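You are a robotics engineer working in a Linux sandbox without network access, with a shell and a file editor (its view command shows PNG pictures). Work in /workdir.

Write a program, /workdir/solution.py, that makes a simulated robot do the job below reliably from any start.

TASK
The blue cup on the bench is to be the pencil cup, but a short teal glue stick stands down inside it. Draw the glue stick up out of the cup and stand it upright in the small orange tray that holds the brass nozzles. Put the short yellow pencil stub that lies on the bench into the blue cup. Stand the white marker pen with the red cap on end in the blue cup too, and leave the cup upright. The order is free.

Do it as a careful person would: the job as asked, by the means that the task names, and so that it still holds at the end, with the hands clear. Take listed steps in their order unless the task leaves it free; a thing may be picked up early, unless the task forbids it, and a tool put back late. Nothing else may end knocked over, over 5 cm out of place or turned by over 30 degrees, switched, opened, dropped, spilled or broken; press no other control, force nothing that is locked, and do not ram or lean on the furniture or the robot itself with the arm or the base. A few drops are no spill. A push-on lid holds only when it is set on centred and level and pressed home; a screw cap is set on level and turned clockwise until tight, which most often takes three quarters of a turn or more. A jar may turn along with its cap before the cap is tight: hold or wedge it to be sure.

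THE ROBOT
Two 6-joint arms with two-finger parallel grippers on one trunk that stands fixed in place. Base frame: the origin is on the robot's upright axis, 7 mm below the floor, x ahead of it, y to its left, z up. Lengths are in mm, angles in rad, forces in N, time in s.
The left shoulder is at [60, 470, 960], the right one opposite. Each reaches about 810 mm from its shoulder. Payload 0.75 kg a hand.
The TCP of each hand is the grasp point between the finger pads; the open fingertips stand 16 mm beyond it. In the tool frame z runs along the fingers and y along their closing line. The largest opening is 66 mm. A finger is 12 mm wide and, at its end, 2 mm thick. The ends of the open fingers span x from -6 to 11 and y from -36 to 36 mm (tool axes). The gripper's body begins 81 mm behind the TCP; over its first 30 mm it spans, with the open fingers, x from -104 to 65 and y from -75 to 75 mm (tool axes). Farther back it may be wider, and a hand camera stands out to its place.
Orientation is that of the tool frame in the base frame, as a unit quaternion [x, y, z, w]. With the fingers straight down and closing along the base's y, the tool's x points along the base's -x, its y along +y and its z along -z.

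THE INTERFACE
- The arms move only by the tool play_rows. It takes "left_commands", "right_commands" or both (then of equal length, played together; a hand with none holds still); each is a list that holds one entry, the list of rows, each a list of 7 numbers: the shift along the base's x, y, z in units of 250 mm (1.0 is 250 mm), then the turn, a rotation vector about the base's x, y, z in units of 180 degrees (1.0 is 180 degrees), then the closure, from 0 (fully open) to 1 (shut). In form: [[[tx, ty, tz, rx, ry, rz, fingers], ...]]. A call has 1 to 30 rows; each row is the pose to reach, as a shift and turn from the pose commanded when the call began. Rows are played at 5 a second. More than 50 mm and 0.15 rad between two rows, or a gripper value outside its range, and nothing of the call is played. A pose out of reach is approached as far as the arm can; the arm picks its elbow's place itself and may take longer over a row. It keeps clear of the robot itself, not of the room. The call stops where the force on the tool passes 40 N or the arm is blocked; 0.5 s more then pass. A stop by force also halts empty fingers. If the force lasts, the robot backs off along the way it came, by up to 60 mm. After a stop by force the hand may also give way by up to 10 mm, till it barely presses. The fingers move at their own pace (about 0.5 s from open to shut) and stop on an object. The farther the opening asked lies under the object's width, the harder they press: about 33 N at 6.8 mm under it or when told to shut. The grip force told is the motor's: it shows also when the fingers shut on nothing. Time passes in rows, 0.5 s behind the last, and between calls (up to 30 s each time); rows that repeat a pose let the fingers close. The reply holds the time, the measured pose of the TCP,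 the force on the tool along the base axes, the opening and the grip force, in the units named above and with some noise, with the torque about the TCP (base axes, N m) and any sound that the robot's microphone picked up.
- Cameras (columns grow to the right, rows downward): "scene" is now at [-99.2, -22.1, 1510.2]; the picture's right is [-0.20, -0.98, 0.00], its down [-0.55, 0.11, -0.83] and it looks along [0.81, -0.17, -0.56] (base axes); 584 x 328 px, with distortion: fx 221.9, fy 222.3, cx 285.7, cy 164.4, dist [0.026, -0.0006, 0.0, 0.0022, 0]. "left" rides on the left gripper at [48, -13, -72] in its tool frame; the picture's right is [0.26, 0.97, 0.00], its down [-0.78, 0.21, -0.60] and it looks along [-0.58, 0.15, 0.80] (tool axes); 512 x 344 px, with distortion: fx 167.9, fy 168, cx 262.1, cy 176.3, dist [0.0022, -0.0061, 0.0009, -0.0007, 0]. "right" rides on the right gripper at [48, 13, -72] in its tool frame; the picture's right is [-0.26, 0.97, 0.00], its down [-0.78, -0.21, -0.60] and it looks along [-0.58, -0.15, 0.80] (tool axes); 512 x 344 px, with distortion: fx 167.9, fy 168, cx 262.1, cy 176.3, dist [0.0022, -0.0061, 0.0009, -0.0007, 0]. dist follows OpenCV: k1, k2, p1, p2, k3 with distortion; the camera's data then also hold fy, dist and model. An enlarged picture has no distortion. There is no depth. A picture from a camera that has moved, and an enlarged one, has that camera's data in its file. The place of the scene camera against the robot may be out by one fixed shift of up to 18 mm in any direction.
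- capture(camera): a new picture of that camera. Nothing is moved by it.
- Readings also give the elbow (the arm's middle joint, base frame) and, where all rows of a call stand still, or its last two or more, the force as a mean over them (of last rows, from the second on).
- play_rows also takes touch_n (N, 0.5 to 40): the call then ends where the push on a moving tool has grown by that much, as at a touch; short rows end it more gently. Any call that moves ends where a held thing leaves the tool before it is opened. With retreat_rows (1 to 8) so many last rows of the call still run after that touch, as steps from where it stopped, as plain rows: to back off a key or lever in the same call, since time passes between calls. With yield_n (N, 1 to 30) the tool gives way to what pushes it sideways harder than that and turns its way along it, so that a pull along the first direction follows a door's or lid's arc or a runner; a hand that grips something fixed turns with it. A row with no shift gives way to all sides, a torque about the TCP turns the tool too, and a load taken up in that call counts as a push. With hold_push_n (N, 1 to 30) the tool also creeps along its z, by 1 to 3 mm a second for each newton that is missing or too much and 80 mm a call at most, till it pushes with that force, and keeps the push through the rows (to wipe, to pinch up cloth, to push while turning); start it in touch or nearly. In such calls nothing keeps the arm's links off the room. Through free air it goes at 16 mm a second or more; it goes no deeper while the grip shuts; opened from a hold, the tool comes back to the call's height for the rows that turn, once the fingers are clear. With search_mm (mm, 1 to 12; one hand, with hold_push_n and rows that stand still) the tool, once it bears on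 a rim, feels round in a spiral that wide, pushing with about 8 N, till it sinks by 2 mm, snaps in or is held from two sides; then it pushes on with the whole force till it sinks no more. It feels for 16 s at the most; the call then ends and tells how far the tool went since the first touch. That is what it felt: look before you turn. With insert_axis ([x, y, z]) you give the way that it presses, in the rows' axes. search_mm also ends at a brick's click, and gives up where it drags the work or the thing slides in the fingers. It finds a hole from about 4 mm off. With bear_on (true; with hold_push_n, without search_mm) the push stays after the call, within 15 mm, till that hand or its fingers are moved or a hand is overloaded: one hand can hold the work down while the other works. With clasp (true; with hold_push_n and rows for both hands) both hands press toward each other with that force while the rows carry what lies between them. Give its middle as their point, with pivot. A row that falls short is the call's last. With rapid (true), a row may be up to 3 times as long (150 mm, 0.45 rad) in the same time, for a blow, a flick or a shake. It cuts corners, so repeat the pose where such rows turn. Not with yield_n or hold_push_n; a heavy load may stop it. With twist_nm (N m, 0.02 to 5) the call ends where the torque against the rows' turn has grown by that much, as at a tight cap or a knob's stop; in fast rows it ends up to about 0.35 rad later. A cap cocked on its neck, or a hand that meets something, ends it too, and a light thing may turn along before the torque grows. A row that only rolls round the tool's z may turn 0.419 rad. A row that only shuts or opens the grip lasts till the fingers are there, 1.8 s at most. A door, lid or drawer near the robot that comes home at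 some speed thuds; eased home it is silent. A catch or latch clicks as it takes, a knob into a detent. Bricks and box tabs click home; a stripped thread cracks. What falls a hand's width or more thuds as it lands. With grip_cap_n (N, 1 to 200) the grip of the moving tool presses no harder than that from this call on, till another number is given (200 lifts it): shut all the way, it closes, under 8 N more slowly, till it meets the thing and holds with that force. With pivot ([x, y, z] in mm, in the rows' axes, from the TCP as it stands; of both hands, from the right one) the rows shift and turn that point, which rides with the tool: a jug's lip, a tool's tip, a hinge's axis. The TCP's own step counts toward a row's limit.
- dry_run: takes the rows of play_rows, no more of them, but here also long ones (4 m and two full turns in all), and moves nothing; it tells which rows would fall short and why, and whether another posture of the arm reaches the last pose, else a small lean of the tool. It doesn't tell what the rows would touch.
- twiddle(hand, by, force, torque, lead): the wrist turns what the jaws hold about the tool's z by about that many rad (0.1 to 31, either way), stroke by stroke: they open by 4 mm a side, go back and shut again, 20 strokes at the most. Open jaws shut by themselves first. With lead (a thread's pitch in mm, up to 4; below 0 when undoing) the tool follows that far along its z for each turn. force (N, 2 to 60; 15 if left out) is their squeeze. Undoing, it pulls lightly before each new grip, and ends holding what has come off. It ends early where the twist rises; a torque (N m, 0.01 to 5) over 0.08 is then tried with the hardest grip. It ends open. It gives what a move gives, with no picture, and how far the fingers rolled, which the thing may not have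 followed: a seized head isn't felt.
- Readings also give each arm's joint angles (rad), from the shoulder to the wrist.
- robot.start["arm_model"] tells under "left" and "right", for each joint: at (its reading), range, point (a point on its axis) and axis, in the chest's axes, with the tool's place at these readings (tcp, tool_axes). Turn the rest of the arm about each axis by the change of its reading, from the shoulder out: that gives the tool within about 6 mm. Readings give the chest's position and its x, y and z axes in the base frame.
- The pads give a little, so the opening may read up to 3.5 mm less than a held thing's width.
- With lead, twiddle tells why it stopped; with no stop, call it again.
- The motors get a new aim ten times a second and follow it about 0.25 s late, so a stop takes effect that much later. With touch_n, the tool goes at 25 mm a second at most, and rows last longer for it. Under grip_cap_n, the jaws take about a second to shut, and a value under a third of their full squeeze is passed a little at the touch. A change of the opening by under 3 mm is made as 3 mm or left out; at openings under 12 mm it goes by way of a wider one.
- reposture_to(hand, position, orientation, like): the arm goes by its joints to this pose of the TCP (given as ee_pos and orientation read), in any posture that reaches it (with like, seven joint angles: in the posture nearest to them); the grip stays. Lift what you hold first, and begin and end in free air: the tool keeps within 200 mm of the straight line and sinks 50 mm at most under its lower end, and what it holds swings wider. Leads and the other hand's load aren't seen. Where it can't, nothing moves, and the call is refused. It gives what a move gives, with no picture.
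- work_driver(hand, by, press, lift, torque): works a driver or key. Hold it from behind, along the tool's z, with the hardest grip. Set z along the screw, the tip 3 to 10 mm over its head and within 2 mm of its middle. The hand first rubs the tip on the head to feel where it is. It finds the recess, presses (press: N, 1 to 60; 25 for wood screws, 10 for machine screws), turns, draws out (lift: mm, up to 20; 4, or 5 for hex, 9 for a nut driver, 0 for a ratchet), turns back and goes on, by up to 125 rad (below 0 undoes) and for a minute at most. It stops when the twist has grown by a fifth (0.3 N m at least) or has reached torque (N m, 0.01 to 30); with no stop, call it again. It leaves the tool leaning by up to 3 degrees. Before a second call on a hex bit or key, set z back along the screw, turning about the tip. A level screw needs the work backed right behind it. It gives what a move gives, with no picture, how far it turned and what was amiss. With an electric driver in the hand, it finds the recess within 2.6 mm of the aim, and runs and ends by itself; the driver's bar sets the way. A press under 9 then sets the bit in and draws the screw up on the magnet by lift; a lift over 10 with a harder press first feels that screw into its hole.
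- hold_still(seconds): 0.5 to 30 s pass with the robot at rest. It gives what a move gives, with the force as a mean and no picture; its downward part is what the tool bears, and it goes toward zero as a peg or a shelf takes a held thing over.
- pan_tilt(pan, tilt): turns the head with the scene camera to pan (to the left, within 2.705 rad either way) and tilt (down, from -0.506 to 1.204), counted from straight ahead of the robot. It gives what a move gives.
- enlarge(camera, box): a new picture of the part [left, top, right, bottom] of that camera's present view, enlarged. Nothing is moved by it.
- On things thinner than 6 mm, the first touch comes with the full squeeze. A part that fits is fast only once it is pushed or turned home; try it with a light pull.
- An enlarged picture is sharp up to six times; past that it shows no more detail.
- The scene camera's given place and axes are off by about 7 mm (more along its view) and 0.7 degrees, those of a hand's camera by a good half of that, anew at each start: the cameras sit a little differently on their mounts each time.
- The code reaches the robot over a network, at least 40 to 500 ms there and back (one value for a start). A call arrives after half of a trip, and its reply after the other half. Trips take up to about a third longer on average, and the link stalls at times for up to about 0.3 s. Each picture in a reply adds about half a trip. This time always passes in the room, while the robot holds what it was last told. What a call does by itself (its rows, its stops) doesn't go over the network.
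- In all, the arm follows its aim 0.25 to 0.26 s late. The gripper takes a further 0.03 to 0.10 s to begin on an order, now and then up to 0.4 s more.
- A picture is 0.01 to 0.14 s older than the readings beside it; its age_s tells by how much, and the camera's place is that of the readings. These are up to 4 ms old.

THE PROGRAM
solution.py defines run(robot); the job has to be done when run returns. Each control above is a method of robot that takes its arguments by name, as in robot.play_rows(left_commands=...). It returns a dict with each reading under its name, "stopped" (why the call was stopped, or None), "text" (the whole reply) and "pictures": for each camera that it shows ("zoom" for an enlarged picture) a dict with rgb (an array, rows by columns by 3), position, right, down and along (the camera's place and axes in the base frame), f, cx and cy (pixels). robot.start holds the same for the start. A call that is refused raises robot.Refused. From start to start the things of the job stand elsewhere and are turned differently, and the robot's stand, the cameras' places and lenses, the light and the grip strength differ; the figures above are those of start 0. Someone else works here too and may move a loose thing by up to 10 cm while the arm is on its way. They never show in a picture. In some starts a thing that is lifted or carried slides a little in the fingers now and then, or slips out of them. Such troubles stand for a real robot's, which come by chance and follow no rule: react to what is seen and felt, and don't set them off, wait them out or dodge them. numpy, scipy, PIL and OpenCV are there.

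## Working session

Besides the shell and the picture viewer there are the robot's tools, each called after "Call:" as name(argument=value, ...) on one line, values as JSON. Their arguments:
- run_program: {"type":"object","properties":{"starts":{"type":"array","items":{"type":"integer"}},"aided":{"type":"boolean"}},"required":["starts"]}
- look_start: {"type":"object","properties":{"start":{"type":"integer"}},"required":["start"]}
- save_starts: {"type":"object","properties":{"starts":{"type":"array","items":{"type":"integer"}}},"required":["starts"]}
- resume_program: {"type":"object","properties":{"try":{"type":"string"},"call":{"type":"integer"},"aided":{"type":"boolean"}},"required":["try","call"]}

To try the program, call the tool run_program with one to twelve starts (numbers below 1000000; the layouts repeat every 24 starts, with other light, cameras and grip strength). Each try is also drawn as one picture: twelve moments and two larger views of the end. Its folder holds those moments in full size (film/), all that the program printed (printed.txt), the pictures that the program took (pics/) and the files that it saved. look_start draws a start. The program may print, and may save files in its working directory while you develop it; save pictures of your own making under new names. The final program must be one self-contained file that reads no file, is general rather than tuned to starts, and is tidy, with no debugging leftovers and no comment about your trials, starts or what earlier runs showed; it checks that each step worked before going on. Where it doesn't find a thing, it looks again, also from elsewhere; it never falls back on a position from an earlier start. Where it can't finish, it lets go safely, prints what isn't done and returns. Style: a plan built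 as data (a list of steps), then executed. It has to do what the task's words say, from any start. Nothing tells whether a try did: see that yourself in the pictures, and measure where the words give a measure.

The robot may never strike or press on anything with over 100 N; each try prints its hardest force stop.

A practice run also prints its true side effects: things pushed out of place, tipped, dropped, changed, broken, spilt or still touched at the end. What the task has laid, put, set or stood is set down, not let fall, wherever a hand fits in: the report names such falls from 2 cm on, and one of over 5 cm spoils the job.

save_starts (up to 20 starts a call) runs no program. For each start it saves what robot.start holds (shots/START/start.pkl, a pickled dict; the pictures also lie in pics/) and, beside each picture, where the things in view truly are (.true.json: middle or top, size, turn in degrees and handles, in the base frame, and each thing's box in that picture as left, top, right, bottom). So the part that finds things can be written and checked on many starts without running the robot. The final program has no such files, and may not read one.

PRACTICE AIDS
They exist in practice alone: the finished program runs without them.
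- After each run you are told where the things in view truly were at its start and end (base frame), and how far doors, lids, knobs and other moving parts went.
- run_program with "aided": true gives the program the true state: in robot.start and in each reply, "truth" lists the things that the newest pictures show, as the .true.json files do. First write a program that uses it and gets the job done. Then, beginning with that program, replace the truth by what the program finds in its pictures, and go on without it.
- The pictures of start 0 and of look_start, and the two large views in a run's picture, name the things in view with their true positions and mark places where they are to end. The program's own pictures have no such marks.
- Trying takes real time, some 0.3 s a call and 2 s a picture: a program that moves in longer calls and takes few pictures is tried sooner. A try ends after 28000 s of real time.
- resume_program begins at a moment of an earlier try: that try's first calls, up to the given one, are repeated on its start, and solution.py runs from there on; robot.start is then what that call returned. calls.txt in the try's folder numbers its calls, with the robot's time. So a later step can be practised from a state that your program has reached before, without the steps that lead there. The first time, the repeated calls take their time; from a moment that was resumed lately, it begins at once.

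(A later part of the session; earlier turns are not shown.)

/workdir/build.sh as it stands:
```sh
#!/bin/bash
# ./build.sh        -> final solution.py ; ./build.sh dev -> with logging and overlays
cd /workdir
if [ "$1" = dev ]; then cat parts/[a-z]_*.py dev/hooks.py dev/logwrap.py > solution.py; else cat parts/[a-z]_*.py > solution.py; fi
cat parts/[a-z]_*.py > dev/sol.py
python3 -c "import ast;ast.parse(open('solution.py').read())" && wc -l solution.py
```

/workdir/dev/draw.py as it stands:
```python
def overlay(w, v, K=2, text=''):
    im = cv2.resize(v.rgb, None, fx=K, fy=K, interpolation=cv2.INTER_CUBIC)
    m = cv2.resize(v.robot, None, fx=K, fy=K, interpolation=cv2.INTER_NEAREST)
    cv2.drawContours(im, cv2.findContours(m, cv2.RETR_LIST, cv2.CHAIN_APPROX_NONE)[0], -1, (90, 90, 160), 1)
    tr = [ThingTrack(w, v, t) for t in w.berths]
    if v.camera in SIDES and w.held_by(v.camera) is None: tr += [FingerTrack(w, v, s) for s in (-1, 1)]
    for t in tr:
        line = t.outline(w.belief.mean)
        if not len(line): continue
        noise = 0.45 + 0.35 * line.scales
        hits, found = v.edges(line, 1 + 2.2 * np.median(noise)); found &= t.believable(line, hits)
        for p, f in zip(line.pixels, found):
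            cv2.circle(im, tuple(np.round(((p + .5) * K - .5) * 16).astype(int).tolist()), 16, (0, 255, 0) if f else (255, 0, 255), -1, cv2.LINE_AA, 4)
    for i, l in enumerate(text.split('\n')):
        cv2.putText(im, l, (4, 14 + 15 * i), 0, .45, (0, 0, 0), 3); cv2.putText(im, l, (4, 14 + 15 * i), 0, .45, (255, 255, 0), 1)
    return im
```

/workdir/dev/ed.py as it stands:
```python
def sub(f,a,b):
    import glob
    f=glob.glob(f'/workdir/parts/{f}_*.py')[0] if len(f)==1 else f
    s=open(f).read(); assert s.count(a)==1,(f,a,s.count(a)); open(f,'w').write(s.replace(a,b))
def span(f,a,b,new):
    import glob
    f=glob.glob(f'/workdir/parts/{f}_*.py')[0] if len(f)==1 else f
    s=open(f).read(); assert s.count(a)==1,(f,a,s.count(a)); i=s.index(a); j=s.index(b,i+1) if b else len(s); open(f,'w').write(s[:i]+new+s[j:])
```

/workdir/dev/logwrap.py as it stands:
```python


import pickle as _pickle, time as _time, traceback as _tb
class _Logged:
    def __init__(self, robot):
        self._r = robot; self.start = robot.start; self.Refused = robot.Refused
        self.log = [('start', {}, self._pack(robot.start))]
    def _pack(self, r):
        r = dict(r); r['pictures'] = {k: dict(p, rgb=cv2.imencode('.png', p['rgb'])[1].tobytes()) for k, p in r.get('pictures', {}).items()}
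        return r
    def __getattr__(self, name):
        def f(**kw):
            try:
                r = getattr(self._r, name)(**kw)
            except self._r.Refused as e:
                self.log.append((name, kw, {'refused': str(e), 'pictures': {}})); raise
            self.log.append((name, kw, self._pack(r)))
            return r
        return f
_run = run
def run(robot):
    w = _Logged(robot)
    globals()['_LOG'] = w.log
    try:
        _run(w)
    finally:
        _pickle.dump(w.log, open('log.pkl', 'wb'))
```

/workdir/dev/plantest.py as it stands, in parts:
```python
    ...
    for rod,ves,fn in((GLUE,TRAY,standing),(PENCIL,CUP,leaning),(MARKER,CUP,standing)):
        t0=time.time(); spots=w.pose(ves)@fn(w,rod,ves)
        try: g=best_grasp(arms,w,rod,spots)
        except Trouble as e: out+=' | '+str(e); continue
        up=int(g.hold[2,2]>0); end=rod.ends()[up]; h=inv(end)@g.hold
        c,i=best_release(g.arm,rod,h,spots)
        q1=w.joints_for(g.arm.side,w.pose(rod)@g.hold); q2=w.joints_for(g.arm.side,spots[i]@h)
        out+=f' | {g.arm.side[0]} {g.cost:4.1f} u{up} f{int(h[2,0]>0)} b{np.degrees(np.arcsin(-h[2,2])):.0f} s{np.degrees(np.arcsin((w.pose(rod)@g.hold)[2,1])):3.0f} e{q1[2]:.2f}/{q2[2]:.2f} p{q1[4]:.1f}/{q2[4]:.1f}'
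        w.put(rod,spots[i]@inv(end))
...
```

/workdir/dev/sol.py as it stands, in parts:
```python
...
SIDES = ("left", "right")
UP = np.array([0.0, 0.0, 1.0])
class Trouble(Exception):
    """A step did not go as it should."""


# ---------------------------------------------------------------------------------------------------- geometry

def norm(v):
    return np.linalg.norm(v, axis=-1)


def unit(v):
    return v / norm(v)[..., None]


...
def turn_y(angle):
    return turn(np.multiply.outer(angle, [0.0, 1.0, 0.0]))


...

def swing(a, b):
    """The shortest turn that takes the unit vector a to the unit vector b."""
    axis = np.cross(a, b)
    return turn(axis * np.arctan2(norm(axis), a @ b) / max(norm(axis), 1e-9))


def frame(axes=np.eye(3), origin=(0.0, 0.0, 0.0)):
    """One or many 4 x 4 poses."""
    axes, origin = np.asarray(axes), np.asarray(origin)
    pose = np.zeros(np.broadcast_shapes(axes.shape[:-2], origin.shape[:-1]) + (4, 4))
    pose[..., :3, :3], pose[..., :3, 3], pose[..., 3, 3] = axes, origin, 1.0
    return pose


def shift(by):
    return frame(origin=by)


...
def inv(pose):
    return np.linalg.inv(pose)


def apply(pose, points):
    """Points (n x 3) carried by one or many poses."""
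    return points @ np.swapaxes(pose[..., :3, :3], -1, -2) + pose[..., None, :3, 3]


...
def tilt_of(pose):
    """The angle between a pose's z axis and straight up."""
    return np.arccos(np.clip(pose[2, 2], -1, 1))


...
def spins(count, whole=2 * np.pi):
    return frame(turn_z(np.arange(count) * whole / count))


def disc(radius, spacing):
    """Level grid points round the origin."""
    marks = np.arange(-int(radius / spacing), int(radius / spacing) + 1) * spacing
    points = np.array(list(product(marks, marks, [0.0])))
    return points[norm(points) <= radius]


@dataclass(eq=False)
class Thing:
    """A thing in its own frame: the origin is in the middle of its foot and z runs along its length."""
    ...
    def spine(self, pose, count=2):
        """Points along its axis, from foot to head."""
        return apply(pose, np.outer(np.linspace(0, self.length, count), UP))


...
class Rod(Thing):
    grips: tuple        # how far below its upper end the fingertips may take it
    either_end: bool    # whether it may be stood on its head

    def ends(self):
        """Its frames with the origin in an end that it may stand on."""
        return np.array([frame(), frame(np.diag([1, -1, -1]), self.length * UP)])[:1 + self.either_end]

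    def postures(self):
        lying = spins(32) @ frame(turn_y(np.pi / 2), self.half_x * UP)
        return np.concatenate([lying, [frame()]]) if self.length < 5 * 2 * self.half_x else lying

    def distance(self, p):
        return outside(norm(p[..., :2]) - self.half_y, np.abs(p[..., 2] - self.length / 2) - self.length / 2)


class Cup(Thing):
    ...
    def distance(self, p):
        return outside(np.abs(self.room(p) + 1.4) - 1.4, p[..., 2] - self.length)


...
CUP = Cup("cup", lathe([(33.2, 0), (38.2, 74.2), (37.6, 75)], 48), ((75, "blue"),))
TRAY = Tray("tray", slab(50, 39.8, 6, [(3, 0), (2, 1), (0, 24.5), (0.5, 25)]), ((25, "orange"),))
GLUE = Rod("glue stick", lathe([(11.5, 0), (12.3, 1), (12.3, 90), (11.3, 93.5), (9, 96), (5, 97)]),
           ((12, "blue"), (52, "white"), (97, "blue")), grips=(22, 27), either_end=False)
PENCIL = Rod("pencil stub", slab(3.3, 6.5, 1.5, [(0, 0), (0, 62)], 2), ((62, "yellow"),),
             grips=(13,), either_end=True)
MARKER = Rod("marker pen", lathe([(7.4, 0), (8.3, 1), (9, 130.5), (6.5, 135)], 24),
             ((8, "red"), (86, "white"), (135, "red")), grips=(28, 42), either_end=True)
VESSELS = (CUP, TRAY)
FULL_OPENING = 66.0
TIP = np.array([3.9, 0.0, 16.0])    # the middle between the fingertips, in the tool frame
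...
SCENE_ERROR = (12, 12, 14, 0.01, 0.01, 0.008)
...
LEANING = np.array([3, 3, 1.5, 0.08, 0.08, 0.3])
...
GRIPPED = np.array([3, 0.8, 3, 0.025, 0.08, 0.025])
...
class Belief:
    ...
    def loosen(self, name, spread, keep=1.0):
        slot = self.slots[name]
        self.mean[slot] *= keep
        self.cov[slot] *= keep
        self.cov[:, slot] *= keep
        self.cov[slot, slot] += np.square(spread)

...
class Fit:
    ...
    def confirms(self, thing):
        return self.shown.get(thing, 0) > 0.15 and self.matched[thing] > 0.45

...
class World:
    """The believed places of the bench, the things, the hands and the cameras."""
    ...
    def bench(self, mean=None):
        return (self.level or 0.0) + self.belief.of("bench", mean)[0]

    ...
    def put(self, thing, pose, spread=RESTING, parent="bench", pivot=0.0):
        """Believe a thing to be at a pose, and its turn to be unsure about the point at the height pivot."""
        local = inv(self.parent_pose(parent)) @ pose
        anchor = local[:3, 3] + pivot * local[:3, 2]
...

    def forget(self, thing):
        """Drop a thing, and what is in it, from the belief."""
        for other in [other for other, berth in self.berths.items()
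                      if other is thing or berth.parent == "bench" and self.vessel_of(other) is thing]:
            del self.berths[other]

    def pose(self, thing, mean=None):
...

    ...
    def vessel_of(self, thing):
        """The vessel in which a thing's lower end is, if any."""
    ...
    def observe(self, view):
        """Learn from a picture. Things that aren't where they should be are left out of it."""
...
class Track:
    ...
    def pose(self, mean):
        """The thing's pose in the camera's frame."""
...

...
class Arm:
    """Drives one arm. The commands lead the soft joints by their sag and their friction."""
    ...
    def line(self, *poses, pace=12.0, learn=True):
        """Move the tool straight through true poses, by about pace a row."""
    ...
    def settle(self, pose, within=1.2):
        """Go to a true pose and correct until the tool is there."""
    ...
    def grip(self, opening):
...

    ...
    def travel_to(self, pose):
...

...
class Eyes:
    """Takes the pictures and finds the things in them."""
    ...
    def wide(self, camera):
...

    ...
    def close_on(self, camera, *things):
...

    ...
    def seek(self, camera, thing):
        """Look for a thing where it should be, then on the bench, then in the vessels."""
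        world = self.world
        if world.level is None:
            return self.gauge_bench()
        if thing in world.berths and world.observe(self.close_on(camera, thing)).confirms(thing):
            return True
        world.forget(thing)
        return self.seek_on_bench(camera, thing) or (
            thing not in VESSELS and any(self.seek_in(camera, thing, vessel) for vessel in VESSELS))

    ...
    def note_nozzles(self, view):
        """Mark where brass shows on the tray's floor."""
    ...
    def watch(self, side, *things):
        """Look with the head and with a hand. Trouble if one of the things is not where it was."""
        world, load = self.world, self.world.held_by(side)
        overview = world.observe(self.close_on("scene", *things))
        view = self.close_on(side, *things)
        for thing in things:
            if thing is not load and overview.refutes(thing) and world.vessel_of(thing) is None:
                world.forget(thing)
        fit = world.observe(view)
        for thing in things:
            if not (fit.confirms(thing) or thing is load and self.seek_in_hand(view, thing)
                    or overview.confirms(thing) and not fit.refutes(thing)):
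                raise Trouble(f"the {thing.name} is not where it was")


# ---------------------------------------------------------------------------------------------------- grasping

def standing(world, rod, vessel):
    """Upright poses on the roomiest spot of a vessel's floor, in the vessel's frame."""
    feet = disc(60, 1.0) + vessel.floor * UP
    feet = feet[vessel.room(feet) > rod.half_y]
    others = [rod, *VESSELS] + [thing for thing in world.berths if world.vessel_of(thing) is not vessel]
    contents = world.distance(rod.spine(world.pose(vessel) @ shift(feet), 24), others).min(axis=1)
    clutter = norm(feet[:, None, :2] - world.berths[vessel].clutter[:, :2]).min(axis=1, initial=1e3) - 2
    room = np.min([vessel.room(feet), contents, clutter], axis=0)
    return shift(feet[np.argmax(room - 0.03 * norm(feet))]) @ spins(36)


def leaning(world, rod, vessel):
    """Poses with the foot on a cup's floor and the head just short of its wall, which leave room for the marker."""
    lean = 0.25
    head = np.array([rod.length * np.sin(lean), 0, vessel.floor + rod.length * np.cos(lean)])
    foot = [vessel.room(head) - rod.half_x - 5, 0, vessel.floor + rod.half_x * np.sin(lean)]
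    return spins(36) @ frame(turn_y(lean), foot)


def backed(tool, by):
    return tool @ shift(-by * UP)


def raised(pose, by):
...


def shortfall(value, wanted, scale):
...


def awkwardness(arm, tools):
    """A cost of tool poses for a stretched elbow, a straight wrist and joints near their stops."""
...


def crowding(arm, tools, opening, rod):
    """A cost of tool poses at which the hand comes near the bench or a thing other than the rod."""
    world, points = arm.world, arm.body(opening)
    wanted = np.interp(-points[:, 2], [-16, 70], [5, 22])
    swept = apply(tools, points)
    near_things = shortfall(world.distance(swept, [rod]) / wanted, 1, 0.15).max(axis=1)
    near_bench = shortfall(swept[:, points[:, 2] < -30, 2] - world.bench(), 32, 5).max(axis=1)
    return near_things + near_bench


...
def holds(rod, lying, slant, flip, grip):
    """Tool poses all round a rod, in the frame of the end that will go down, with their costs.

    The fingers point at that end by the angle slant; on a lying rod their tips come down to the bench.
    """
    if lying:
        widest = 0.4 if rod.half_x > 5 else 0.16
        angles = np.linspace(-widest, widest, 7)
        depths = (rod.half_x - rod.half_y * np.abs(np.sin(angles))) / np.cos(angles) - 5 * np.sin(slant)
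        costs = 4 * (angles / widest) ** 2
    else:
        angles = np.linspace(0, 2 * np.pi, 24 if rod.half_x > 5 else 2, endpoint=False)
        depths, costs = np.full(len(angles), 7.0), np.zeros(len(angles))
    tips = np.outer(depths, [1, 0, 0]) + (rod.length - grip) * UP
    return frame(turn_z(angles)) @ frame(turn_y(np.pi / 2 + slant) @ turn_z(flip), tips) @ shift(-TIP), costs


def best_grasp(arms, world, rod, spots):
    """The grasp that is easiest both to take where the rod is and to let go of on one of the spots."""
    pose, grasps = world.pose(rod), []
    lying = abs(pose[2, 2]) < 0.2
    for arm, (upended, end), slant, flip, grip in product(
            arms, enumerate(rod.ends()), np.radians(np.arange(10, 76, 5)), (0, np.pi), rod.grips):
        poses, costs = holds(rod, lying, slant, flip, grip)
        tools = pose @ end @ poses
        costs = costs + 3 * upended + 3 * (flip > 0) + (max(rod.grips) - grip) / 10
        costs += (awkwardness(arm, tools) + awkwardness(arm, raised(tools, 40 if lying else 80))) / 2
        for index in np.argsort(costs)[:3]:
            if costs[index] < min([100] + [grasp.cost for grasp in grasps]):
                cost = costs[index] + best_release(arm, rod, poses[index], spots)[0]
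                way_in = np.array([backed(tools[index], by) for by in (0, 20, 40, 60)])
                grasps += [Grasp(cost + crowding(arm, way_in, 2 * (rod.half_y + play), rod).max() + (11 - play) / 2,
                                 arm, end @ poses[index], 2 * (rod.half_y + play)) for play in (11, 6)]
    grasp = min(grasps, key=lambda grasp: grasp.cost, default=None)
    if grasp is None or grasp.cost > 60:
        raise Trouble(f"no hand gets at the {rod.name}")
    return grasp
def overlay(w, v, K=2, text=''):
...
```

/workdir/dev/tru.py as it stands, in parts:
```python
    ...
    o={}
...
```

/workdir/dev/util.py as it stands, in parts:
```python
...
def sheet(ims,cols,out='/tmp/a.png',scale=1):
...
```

```bash
cd /workdir && python3 - <<'EOF'
import sys; sys.path.insert(0,'dev')
from ed import *
span('g',"def standing(","def backed(",'''def standing(world, rod, vessel):
    """Upright poses on the roomiest spot of a vessel's floor, in the vessel's frame, as one ring of turns."""
    feet = disc(60, 1.0) + vessel.floor * UP
    feet = feet[vessel.room(feet) > rod.half_y]
    others = [rod] + [thing for thing in world.berths if world.vessel_of(thing) is not vessel]
    contents = world.distance(rod.spine(world.pose(vessel) @ shift(feet), 24), others).min(axis=1)
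    clutter = norm(feet[:, None, :2] - world.berths[vessel].clutter[:, :2]).min(axis=1, initial=1e3) - 2
    room = np.min([vessel.room(feet), contents, clutter], axis=0)
    return [(0.0, shift(feet[np.argmax(room - 0.03 * norm(feet))]) @ spins(36))]


def leaning(world, rod, vessel):
    """Rings of poses with the head just short of a cup's wall, which leave room for the marker, and their costs."""
    rings = []
    for lean, gap in product((0.3, 0.42), (0, 4, 8)):
        head = np.array([rod.length * np.sin(lean), 0, vessel.floor + rod.length * np.cos(lean)])
        foot = [vessel.room(head) - rod.half_x - 5, 0, vessel.floor + rod.half_x * np.sin(lean) + gap]
        rings.append((8 * (lean - 0.3) + gap, spins(36) @ frame(turn_y(lean), foot)))
    return rings


''')
span('g',"    wanted = np.interp","@dataclass\nclass Grasp",'''    swept, back = apply(tools, points), TIP[2] - points[:, 2]
    near_things = shortfall(world.distance(swept, [rod]) / np.interp(back, [0, 50, 100], [5, 7, 22]), 1, 0.16)
    near_bench = shortfall(swept[:, back > 45, 2] - world.bench(), 27, 4)
    return near_things.max(axis=1) + near_bench.max(axis=1)


def best_release(arm, rod, hold, vessel, rings):
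    """The cost and the pose of the best spot for a rod's end, given the tool's pose in that end's frame."""
    best = np.inf, None
    for base, spots in rings:
        if base < best[0]:
            tools = arm.world.pose(vessel) @ spots @ hold
            costs = base + (awkwardness(arm, tools) + awkwardness(arm, raised(tools, 80))) / 2
            few = np.argsort(costs)[:9]
            costs = costs[few] + crowding(arm, tools[few], 2 * rod.half_y + RELEASE_PLAY, rod)
            best = min(best, (costs.min(), spots[few[costs.argmin()]]), key=lambda release: release[0])
    return best


''')
sub('g',"def standing(","RELEASE_PLAY = 8.0    # how much wider than a rod the fingers open to let it go\n\n\ndef standing(")
sub('g',"def best_grasp(arms, world, rod, spots):","def best_grasp(arms, world, rod, vessel, rings):")
sub('g',"best_release(arm, rod, poses[index], spots)[0]","best_release(arm, rod, poses[index], vessel, rings)[0]")
sub('g',"(upended, end), slant","(end, dislike), slant")
sub('g',"enumerate(rod.ends())","zip(rod.ends(), rod.end_costs)")
sub('g',"3 * upended + 3","dislike + 3")
sub('b',"    either_end: bool    # whether it may be stood on its head","    end_costs: tuple    # for standing it on its foot and, if that is allowed, on its head")
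sub('b',"[:1 + self.either_end]","[:len(self.end_costs)]")
sub('b',"either_end=False","end_costs=(0,)")
sub('b',"grips=(13,), either_end=True","grips=(10,), end_costs=(0, 0)")
sub('b',"either_end=True","end_costs=(0, 3)")
sub('dev/plantest.py',"spots=w.pose(ves)@fn(w,rod,ves)","spots=fn(w,rod,ves)")
sub('dev/plantest.py',"best_grasp(arms,w,rod,spots)","best_grasp(arms,w,rod,ves,spots)")
sub('dev/plantest.py',"c,i=best_release(g.arm,rod,h,spots)","c,sp=best_release(g.arm,rod,h,ves,spots); spots=[w.pose(ves)@sp]; i=0")
sub('dev/plantest.py',"p{q1[4]:.1f}/{q2[4]:.1f}'","p{q1[4]:.1f}/{q2[4]:.1f}'+(f' l{tilt_of(sp):.2f} z{sp[2,3]:.0f}' if rod is PENCIL else '')")
EOF
cat parts/[a-z]_*.py dev/draw.py > dev/sol.py; python3 dev/plantest.py | cut -d'|' -f1,3,4
```

```text
24 | l  6.6 u1 f0 b30 s -6 e1.68/0.90 p0.6/0.8 l0.42 z10 | r  4.5 u1 f0 b35 s -8 e1.32/1.18 p0.6/0.6 0.1
25 | r  1.3 u1 f0 b35 s  0 e1.44/1.13 p0.6/0.7 l0.30 z10 | r 10.5 u0 f1 b20 s 23 e0.78/1.16 p1.1/1.2 0.1
26 | l  1.9 u0 f0 b35 s  0 e1.46/0.99 p1.3/0.7 l0.30 z10 | r  0.8 u0 f0 b25 s  0 e1.47/1.11 p0.8/0.7 0.1
27 | r  0.9 u1 f0 b35 s  0 e1.58/1.17 p0.8/0.7 l0.30 z10 | r  1.3 u0 f0 b30 s  8 e1.54/1.31 p0.6/1.0 0.1
28 | l  3.1 u1 f0 b35 s  3 e0.87/1.08 p1.4/0.7 l0.30 z10 | r  0.6 u0 f0 b30 s  0 e1.25/1.16 p0.9/0.6 0.1
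29 | l  5.3 u1 f0 b30 s  0 e1.02/0.98 p1.7/0.7 l0.30 z10 | r 47.9 u1 f0 b20 s-23 e0.63/1.19 p1.1/0.6 0.3
30 | l  9.3 u1 f1 b30 s -0 e1.88/1.02 p0.4/0.7 l0.30 z10 | r  4.7 u0 f0 b10 s-15 e0.83/1.08 p1.2/0.9 0.3
31 | l  2.2 u0 f0 b30 s -3 e1.49/1.08 p1.0/0.8 l0.42 z10 | l  3.8 u1 f0 b30 s  0 e1.35/1.26 p0.7/1.0 0.1
32 | r  1.6 u1 f0 b35 s  0 e1.38/1.04 p1.1/0.7 l0.30 z10 | r  4.0 u1 f0 b25 s  0 e1.71/1.25 p0.6/1.0 0.1
33 | l  5.1 u0 f0 b30 s -3 e2.08/1.16 p0.4/0.7 l0.42 z10 | r  3.3 u0 f0 b20 s  0 e0.96/0.92 p1.0/0.5 0.2
34 | l  8.4 u1 f1 b30 s -0 e1.62/0.97 p0.5/0.7 l0.30 z10 | r  3.9 u1 f0 b35 s  0 e1.33/1.22 p0.6/0.7 0.1
35 | l  3.4 u0 f0 b35 s  0 e1.35/0.89 p1.1/0.8 l0.30 z10 | r  4.2 u1 f0 b30 s  8 e1.57/1.27 p0.6/0.7 0.1
36 | l  2.7 u0 f0 b35 s  0 e1.08/0.95 p1.3/0.8 l0.30 z10 | r  1.4 u0 f0 b35 s -8 e1.24/1.12 p0.7/0.6 0.1
37 | l 13.1 u0 f0 b25 s -3 e1.13/0.99 p0.9/0.6 l0.30 z18 | r  6.6 u1 f1 b30 s -0 e1.08/1.10 p0.8/0.7 0.1
38 | l  1.2 u1 f0 b35 s  0 e2.06/1.11 p0.7/0.7 l0.30 z10 | r  6.1 u0 f0 b20 s-23 e0.87/1.15 p1.0/0.6 0.2
39 | r  2.6 u0 f0 b35 s -3 e0.95/1.08 p1.4/0.7 l0.30 z10 | r  1.4 u0 f0 b10 s -8 e1.05/1.24 p1.3/1.2 0.1
40 | r  1.3 u1 f0 b35 s  0 e1.30/1.09 p0.8/0.7 l0.30 z10 | r  3.6 u1 f0 b35 s  0 e1.30/1.36 p0.9/0.8 0.1
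41 | l  6.4 u0 f0 b30 s  0 e1.69/0.91 p1.0/0.7 l0.30 z10 | r  5.3 u0 f0 b10 s 23 e0.97/1.18 p1.0/0.9 0.3
42 | l  5.7 u1 f0 b30 s  0 e1.89/0.95 p0.6/0.7 l0.30 z10 | r  0.6 u0 f0 b35 s  0 e1.57/1.15 p0.9/0.6 0.3
43 | r  3.7 u0 f0 b35 s  0 e0.83/1.00 p0.9/0.7 l0.30 z10 | r  5.0 u1 f0 b30 s -8 e1.69/1.26 p0.5/0.9 0.1
44 | r  0.9 u0 f0 b35 s  0 e1.62/2.38 p1.5/0.6 l0.30 z10 | r  0.7 u0 f0 b30 s  0 e2.75/1.91 p0.7/1.7 0.1
45 | r  1.2 u1 f0 b35 s  0 e1.40/1.12 p0.6/0.7 l0.30 z10 | r  6.1 u1 f0 b35 s -8 e1.34/1.38 p0.6/0.8 0.1
46 | l  6.3 u0 f0 b30 s  0 e1.46/0.90 p0.9/0.7 l0.30 z10 | r  1.5 u0 f0 b10 s  8 e1.00/1.12 p1.3/1.1 0.3
47 | r 12.8 u1 f1 b25 s -0 e1.43/0.96 p0.7/0.6 l0.30 z18 | r  0.6 u0 f0 b30 s  0 e1.35/1.20 p1.0/0.6 0.3
```

```bash
cd /workdir && python3 - <<'EOF'
import sys; sys.path.insert(0,'dev')
from ed import *
sub('g','''        widest = 0.4 if rod.half_x > 5 else 0.16
        angles = np.linspace(-widest, widest, 7)
''','''        widest = 0.55 if rod.half_x > 5 else 0.2
        angles = np.linspace(-widest, widest, 11)
''')
sub('g',"costs = 4 * (angles / widest) ** 2","costs = 6 * (angles / widest) ** 2 + 6 * (angles / widest) ** 4")
EOF
cat > parts/h_job.py <<'EOF'


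# --------------------------------------------------------------------------------------------------------- job

@dataclass
class Step:
    """Bring a rod into a vessel."""
    aim: str
    rod: Rod
    vessel: Thing
    spots: Callable    # where it may be let go
    lean: float        # how far it may lean in the end


PLAN = [
    Step("stand the glue stick in the tray", GLUE, TRAY, standing, lean=0.1),
    Step("put the pencil stub into the cup", PENCIL, CUP, leaning, lean=np.pi / 2),
    Step("stand the marker pen in the cup", MARKER, CUP, standing, lean=0.7),
]


class Job:
    ATTEMPTS = 6

    def __init__(self, robot):
        self.robot, self.world = robot, World(robot.start)
        self.eyes = Eyes(robot, self.world)
        self.arms = [Arm(robot, self.world, side) for side in SIDES]

    def park(self, bearing=0.1, but=None):
        for arm in self.arms:
            if arm is not but:
                arm.park(bearing)

    def turn_head(self, pan, tilt):
        self.robot.pan_tilt(pan=float(pan), tilt=float(tilt))
        self.world.belief.loosen("scene", 0.5 * np.array(SCENE_ERROR))
        self.eyes.wide("scene")

    def peer_into(self, vessel):
        """Bring a free hand's camera over a vessel. Returns its arm."""
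        world = self.world
        leans = spins(24)[:, None] @ frame(turn_y(np.pi - np.array([0.3, 0.55, 0.8])))
        tools = (shift(world.pose(vessel)[:3, 3] + 175 * UP) @ leans[:, :, None] @ spins(18)).reshape(-1, 4, 4)
        choices = []
        for arm in self.arms:
            aside = norm((tools @ world.mounts[arm.side] - tools)[:, :2, 3])
            costs = awkwardness(arm, tools) + (aside / 25) ** 2 + 1e3 * (arm.load is not None)
            choices.append((costs.min(), arm, tools[costs.argmin()]))
        _, arm, tool = min(choices, key=lambda choice: choice[0])
        self.park(but=arm)
        arm.grip(FULL_OPENING)
        arm.travel_to(tool)
        return arm

    def vantages(self):
        """Set up one way of looking after another, and yield the camera for it."""
        self.park()
        yield "scene"
        for vessel in VESSELS:
            if vessel in self.world.berths:
                arm = self.peer_into(vessel)
                self.world.observe(self.eyes.wide(arm.side))
                yield arm.side
        self.park(bearing=0.8)
        yield "scene"
        self.park()
        for pan in (0.7, -0.7, 0.0):
            self.turn_head(pan, 0.8)
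            yield "scene"

    def find(self, thing):
        if not any(self.eyes.seek(camera, thing) for camera in self.vantages()):
            raise Missing(f"the {thing.name} is nowhere to be seen")

    def holds_good(self, step):
        lean = tilt_of(self.world.pose(step.rod))
        if len(step.rod.ends()) > 1:
            lean = min(lean, np.pi - lean)
        return self.world.vessel_of(step.rod) is step.vessel and lean <= step.lean

    def pick(self, step):
        """Take the step's rod up. Returns the arm that holds it."""
        world, rod = self.world, step.rod
        grasp = best_grasp(self.arms, world, rod, step.vessel, step.spots(world, rod, step.vessel))
        arm, source = grasp.arm, world.vessel_of(rod)

        def goal():
            return world.pose(rod) @ grasp.hold

        self.park(but=arm)
        arm.grip(grasp.opening)
        far = backed(goal(), 70)
        arm.travel_to(raised(far, max(world.bench() + 120 - far[2, 3], 0)))
        world.observe(self.eyes.wide(arm.side))
        for back in (60, 25):
            self.eyes.watch(arm.side, rod)
            arm.line(backed(goal(), back))
        self.eyes.watch(arm.side, rod)
        arm.settle(backed(goal(), 15), within=2)
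        arm.settle(backed(goal(), 4 if source is None else 0))
        if abs(world.pose(rod)[2, 2]) < 0.2:
            arm.line(raised(goal(), -2), learn=False)
        arm.grip(0)
        if not 2 * rod.half_y - 5 < arm.opening < 2 * rod.half_y + 4:
            raise Trouble(f"the fingers didn't close on the {rod.name}")
        world.grasped(rod, arm.side)
        arm.line(raised(arm.tool, 25 + (0 if source is None else source.length)), pace=8)
        return arm

    def place(self, step, arm):
        """Set the held rod down in the step's vessel, let go and draw back."""
        world, rod, vessel = self.world, step.rod, step.vessel
        end = max(rod.ends(), key=lambda end: norm((inv(arm.tool) @ world.pose(rod) @ end)[:3, 3]))

        def hold():
            return inv(world.pose(rod) @ end) @ arm.tool

        def goal(height):
            return raised(world.pose(vessel) @ spot @ hold(), height)

        def choose_spot():
            cost, best = best_release(arm, rod, hold(), vessel, step.spots(world, rod, vessel))
            if cost > 80:
                raise Trouble(f"the hand can't bring the {rod.name} into the {vessel.name}")
            return best

        spot, rim = choose_spot(), vessel.length - vessel.floor
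        self.park(but=arm)
        arm.travel_to(goal(rim + 35))
        self.eyes.watch(arm.side, rod, vessel)
        spot = choose_spot()
        for height in (rim + 12, 12):
            arm.settle(goal(height), within=2)
            self.eyes.watch(arm.side, rod, vessel)
        arm.settle(goal(6))
        arm.line(goal(-2), pace=3, learn=False)
        if arm.tool[2, 3] > goal(5)[2, 3]:
            raise Trouble(f"the {rod.name} doesn't reach the floor of the {vessel.name}")
        world.put(rod, world.pose(rod), LEANING, pivot=end[2, 3])
        arm.grip(2 * rod.half_y + RELEASE_PLAY)
        arm.line(backed(arm.tool, 25), pace=5)
        self.draw_back(arm)

    def draw_back(self, arm):
        """Get a hand out from among the things."""
        if arm.tool[2, 3] < self.world.bench() + 190:
            back = backed(arm.tool, 30 if arm.load is None else 0)
            arm.line(back, raised(back, 60))

    def recover(self):
        for arm in self.arms:
            if arm.load is None and arm.closure > 0.9:
                arm.grip(arm.opening + RELEASE_PLAY)
            self.draw_back(arm)

    def carry_out(self, step):
        """Work at a step until it is seen to hold. Returns what is amiss, or None."""
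        amiss = "it doesn't hold"
        for _ in range(self.ATTEMPTS):
            try:
                arm = next((arm for arm in self.arms if arm.load is step.rod), None)
                self.find(step.vessel)
                if arm is None:
                    self.find(step.rod)
                    if self.holds_good(step):
                        return None
                    arm = self.pick(step)
                self.place(step, arm)
            except Missing as trouble:
                return str(trouble)
            except Trouble as trouble:
                amiss = str(trouble)
                print(f"{step.aim}: {amiss}; trying again")
                self.recover()
        return amiss

    def execute(self, plan):
        for thing in (*VESSELS, *(step.rod for step in plan)):
            self.find(thing)
        for step in plan:
            amiss = self.carry_out(step)
            print(f"{step.aim}: " + ("done" if amiss is None else f"NOT done, {amiss}"))
        self.park()


def run(robot):
    Job(robot).execute(PLAN)
EOF
python3 - <<'EOF'
import sys; sys.path.insert(0,'/workdir/dev')
from ed import *
sub('a','''    """A step did not go as it should."""
''','''    """A step did not go as it should."""


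class Missing(Trouble):
    """A thing can't be found."""
''')
sub('d','''    def forget(self, thing):''','''    def grasped(self, rod, side):
        """The closing fingers have centred a rod between them and turned it square to their closing line."""
        tool = self.tool(side)
        local = inv(tool) @ self.pose(rod)
        pivot = (TIP - local[:3, 3]) @ local[:3, 2]
        middle = (local[:3, 3] + pivot * local[:3, 2]) * [1, 0, 1]
        along, across = unit(local[:3, 2] * [1, 0, 1]), np.array([0, np.copysign(1, local[1, 1]), 0])
        axes = np.stack([np.cross(across, along), across, along], axis=1)
        self.put(rod, tool @ frame(axes, middle - pivot * along), GRIPPED, side, pivot)

    def forget(self, thing):''')
span('a',"def swing(","def frame(","")
sub('f','''                raise Trouble(f"the {thing.name} is not where it was")
''','''                raise Trouble(f"the {thing.name} is not where it was")
        if TRAY in things:
            self.note_nozzles(view)
''')
sub('f','''        if thing in world.berths and world.observe(self.close_on(camera, thing)).confirms(thing):
            return True
''','''        if thing in world.berths:
            view = self.close_on(camera, thing)
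            if world.observe(view).confirms(thing):
                if thing is TRAY:
                    self.note_nozzles(view)
                return True
''')
EOF
cat > dev/hooks.py <<'EOF'


import os as _os, time as _t
exec_t0 = _t.process_time()
_dbg = open('dbg.txt', 'w'); _os.makedirs('ov', exist_ok=True)
np.set_printoptions(precision=1, suppress=True, linewidth=200)
def _n(): return len(globals().get('_LOG', [])) - 1
def _say(*a): print(f'[{_n()}]', *a, file=_dbg, flush=True)
_print = print
def print(*a, **k):
    _print(*a, **k)
    if 'file' not in k: _say('PRINT', *a)
def _ft(f): return f'strain {f.strain:.0f} ' + ' '.join(f'{t.name[:3]} {f.shown[t]:.2f}/{f.matched[t]:.2f}' for t in f.shown)
def _save(w, v, text):
    cv2.imwrite(f'ov/{_n():03d}_{v.camera}.jpg', overlay(w, v, 2, f'{_n()} ' + text)[..., ::-1], [cv2.IMWRITE_JPEG_QUALITY, 85])
def _wrap(cls, name, after):
    old = getattr(cls, name)
    def f(self, *a, **k):
        r = old(self, *a, **k); after(self, r, *a, **k); return r
    setattr(cls, name, f)
def _obs(w, f, v, *a, **k): _say('obs', v.camera, _ft(f), f'bench {w.bench():.1f}'); _save(w, v, _ft(f))
_wrap(World, 'observe', _obs)
def _fit(w, f, *a, **k): w._last = f
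_wrap(World, 'fit', _fit)
def _adopt(e, ok, v, t, pose, *a, **k):
    _say('adopt', t.name, ok, _ft(e.world._last), (e.world.pose(t) if ok else pose)[:3, 3], f'tilt {np.degrees(tilt_of(e.world.pose(t) if ok else pose)):.0f}'); _save(e.world, v, f'adopt {t.name} {ok}')
_wrap(Eyes, 'adopt', _adopt)
_wrap(Arm, 'grip', lambda a, r, o: _say('grip', a.side, round(o, 1), '->', a.opening))
_wrap(Arm, 'resume_after', lambda a, r, why: _say('STOP', why))
_wrap(Arm, 'line', lambda a, r, *p, **k: _say(' line', a.side, a.tool[:3, 3], 'miss', a.tool[:3, 3] - p[-1][:3, 3]))
_wrap(Arm, 'travel', lambda a, r, q: _say(' travel', a.side, a.tool[:3, 3], np.round(q, 2).tolist()))
_bg = best_grasp
def best_grasp(*a, **k):
    g = _bg(*a, **k); _say('GRASP', a[2].name, g.arm.side, round(g.cost, 1), g.opening, 'slant', round(np.degrees(np.arcsin(-g.hold[2, 2])))); return g
EOF
sed -i 's#dev/hooks.py dev/logwrap.py#dev/draw.py dev/hooks.py dev/logwrap.py#; s#^cat parts/\[a-z\]_\*.py > dev/sol.py#cat parts/[a-z]_*.py dev/draw.py > dev/sol.py#' build.sh; ./build.sh dev
```

```text
1460 solution.py
```

Call:
run_program(starts=[4], aided=true)

```text
start 4: the program ran to its end; ended at 327 s after 221 calls; force stops 0; side effects: pencil on the floor; marker is still touched; picture: runs/008_start4/film.png
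truly, at the start (base frame, mm): glue stick middle [522.0, 30.0, 910.0], turned -134.0 degrees; screw tray top [522.0, 253.0, 856.0], turned -62.0 degrees; carpenter pencil middle [420.0, 27.0, 856.0], turned -56.0 degrees; printed cup middle [522.0, 30.0, 890.0], turned -134.0 degrees; marker pen middle [624.0, -216.0, 862.0], turned 166.0 degrees; screw tray middle [522.0, 253.0, 865.0], turned -62.0 degrees; ball bearing middle [620.0, 116.0, 856.0], turned -134.0 degrees
truly, at the end (base frame, mm): glue stick middle [519.0, 27.0, 909.0], turned -121.0 degrees; screw tray top [522.0, 253.0, 856.0], turned -62.0 degrees; carpenter pencil middle [288.0, -621.0, -4.0], turned 158.0 degrees; printed cup middle [517.0, 21.0, 890.0], turned -135.0 degrees; marker pen middle [270.0, -441.0, 1083.0], turned -10.0 degrees; brass nozzle middle [510.0, 261.0, 861.0], turned -72.0 degrees; screw tray middle [522.0, 253.0, 865.0], turned -62.0 degrees; brass nozzle middle [521.0, 239.0, 861.0], turned -72.0 degrees
truly, parts that move: press ram slides from 0 (shut) to 62 (open) mm: -0 at the start, -0 to -0 on the way, -0 at the end; press lever turns from 0 (shut) to 110 (open) degrees: -0 at the start, -0 to -0 on the way, -0 at the end
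stand the glue stick in the tray: the glue stick is not where it was; trying again
stand the glue stick in the tray: the glue stick is not where it was; trying again
stand the glue stick in the tray: the glue stick is not where it was; trying again
stand the glue stick in the tray: the glue stick is not where it was; trying again
stand the glue stick in the tray: the glue stick is not where it was; trying again
stand the glue stick in the tray: the glue stick is not where it was; trying again
stand the glue stick in the tray: NOT done, the glue stick is not where it was
put the pencil stub into the cup: the hand can't bring the pencil stub into the cup; trying again
put the pencil stub into the cup: the hand can't bring the pencil stub into the cup; trying again
put the pencil stub into the cup: the hand can't bring the pencil stub into the cup; trying again
put the pencil stub into the cup: the hand can't bring the pencil stub into the cup; trying again
put the pencil stub into the cup: the hand can't bring the pencil stub into the cup; trying again
put the pencil stub into the cup: the hand can't bring the pencil stub into the cup; trying again
put the pencil stub into the cup: NOT done, the hand can't bring the pencil stub into the cup
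stand the marker pen in the cup: the right hand doesn't get to its place; trying again
stand the marker pen in the cup: NOT done, the marker pen is nowhere to be seen
```

```bash
cd /workdir && wc -l parts/*; head -45 runs/008_start4/dbg.txt; cat > dev/ov.py <<'EOF'
import sys,glob,cv2; sys.path.insert(0,'/workdir/dev')
from util import sheet
d=sorted(glob.glob(f'/workdir/runs/*{sys.argv[1]}'))[-1]
fs=[f for a in sys.argv[2:] for f in sorted(glob.glob(d+'/ov/*.jpg')) if int(a.split('-')[0])<=int(f.split('/')[-1][:3])<=int(a.split('-')[-1])]
n=len(fs); sheet([cv2.imread(f)[...,::-1] for f in fs],1 if n==1 else 2 if n<=4 else 3,scale=1 if n==1 else .7 if n<=4 else .5); print(n)
EOF
python3 dev/ov.py 008_start4 13-26
```

```text
  123 parts/a_geometry.py
  135 parts/b_things.py
  154 parts/c_vision.py
  338 parts/d_world.py
  154 parts/e_arm.py
  176 parts/f_eyes.py
  115 parts/g_grasp.py
  188 parts/h_job.py
 1383 total
[2]  travel left [ 277.5  448.6 1130.5] [0.1, -0.49, 1.8, 0.0, 1.75, 0.0]
[4]  travel right [ 275.5 -447.4 1130.8] [0.1, -0.49, 1.8, 0.0, 1.75, 0.0]
[6] adopt cup True strain 0 cup 1.00/0.92 [530.2  34.2 868.7] tilt 0
[8] adopt tray True strain 0 tra 1.00/1.00 [527.3 256.3 868.3] tilt 0
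[14] obs scene strain 0 cup 1.00/0.92 tra 0.60/1.00 bench 868.3
[14] adopt glue stick True strain 11 glu 0.60/0.64 [532.9  31.9 876. ] tilt 0
[16] adopt pencil stub True strain 0 pen 1.00/0.93 [416.3  35.  870.3] tilt 90
[18] adopt marker pen True strain 0 mar 1.00/0.82 [ 712.3 -207.   874.7] tilt 90
[19] obs scene strain 0 tra 1.00/1.00 bench 865.7
[20] obs scene strain 1 cup 0.67/0.88 glu 0.75/0.58 pen 0.25/1.00 bench 865.3
[20] GRASP glue stick left 0.3 46.6 slant 45
[21] grip left 46.6 -> 47.0
[23]  travel left [ 486.    48.8 1012.6] [0.88, 0.41, 1.37, -0.5, 0.7, 0.71]
[24] obs left strain 16 cup 0.45/0.78 glu 0.62/0.54 mar 1.00/0.82 fin 0.46/0.76 fin 0.39/0.81 bench 852.7
[25] obs scene strain 1 cup 0.37/1.00 glu 0.55/0.61 pen 0.25/1.00 bench 853.0
[26] obs left strain 2 cup 0.53/0.72 glu 0.72/0.53 mar 1.00/0.85 fin 0.46/0.75 fin 0.39/0.79 bench 853.4
[27]  line left [496.4  53.1 990.7] miss [-0.2  0.3  1.4]
[28] obs scene strain 0 cup 0.30/1.00 glu 0.30/0.89 pen 0.25/1.00 bench 853.5
[29] obs left strain 6 cup 0.73/0.91 glu 0.60/0.47 mar 0.60/0.94 fin 0.46/0.85 fin 0.39/0.83 bench 854.3
[30]  line left [520.   39.2 977.1] miss [ 2.4 -0.1 12.1]
[31] obs scene strain 0 cup 0.27/1.00 glu 0.12/0.86 pen 0.25/1.00 bench 854.3
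[32] obs left strain 2 cup 0.57/0.91 mar 0.62/0.92 fin 0.46/0.85 fin 0.39/0.64 glu 0.45/0.00 fin 0.46/0.00 fin 0.39/0.00 bench 854.6
[32] PRINT stand the glue stick in the tray: the glue stick is not where it was; trying again
[33]  line left [ 500.2   51.9 1049. ] miss [-2.9 -0.6 -8. ]
[35]  travel left [ 278.7  458.  1130.9] [0.1, -0.49, 1.8, 0.0, 1.75, 0.0]
[36] obs scene strain 0 tra 1.00/0.98 bench 854.6
[37] obs scene strain 1 cup 0.70/0.88 glu 0.57/0.62 pen 0.25/1.00 bench 854.6
[37] GRASP glue stick left 0.4 46.6 slant 45
[38] grip left 46.6 -> 47.0
[40]  travel left [501.6  67.7 999.8] [0.76, 0.42, 1.39, 0.17, 0.61, -0.38]
[41] obs left strain 1 cup 0.67/0.90 mar 0.77/0.80 fin 0.46/0.36 fin 0.39/0.70 glu 0.48/0.00 fin 0.46/0.00 fin 0.39/0.00 bench 853.9
[42] obs scene strain 0 cup 0.40/0.96 glu 0.67/0.68 pen 0.25/1.00 bench 853.9
[43] obs left strain 1 cup 0.72/0.88 mar 0.80/0.85 fin 0.46/0.36 fin 0.39/0.77 glu 0.50/0.00 fin 0.46/0.00 fin 0.39/0.00 bench 854.0
[43] PRINT stand the glue stick in the tray: the glue stick is not where it was; trying again
[44]  line left [ 491.5   85.7 1078.5] miss [ 1.5 -0.2 -2.3]
[46]  travel left [ 280.3  456.  1133.4] [0.1, -0.49, 1.8, 0.0, 1.75, 0.0]
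[47] obs scene strain 0 tra 1.00/0.98 bench 854.0
[48] obs scene strain 0 cup 0.67/0.88 glu 0.68/0.68 pen 0.25/1.00 bench 854.0
[48] GRASP glue stick left 0.4 46.6 slant 45
[49] grip left 46.6 -> 47.0
[51]  travel left [ 504.8   68.3 1001.4] [0.76, 0.43, 1.38, 0.19, 0.63, -0.41]
[52] obs left strain 1 cup 0.65/0.92 mar 0.82/0.80 fin 0.46/0.35 fin 0.39/0.85 glu 0.50/0.00 fin 0.46/0.00 fin 0.39/0.00 bench 853.7
[53] obs scene strain 0 cup 0.40/0.96 glu 0.60/0.64 pen 0.25/1.00 bench 853.7
[54] obs left strain 0 cup 0.68/0.93 mar 0.85/0.84 fin 0.46/0.38 fin 0.39/0.70 glu 0.50/0.00 fin 0.46/0.00 fin 0.39/0.00 bench 853.8
[54] PRINT stand the glue stick in the tray: the glue stick is not where it was; trying again
8
```

```bash
cd /workdir && python3 dev/ov.py 008_start4 14 24 25 29 32 43
```

```text
6
```

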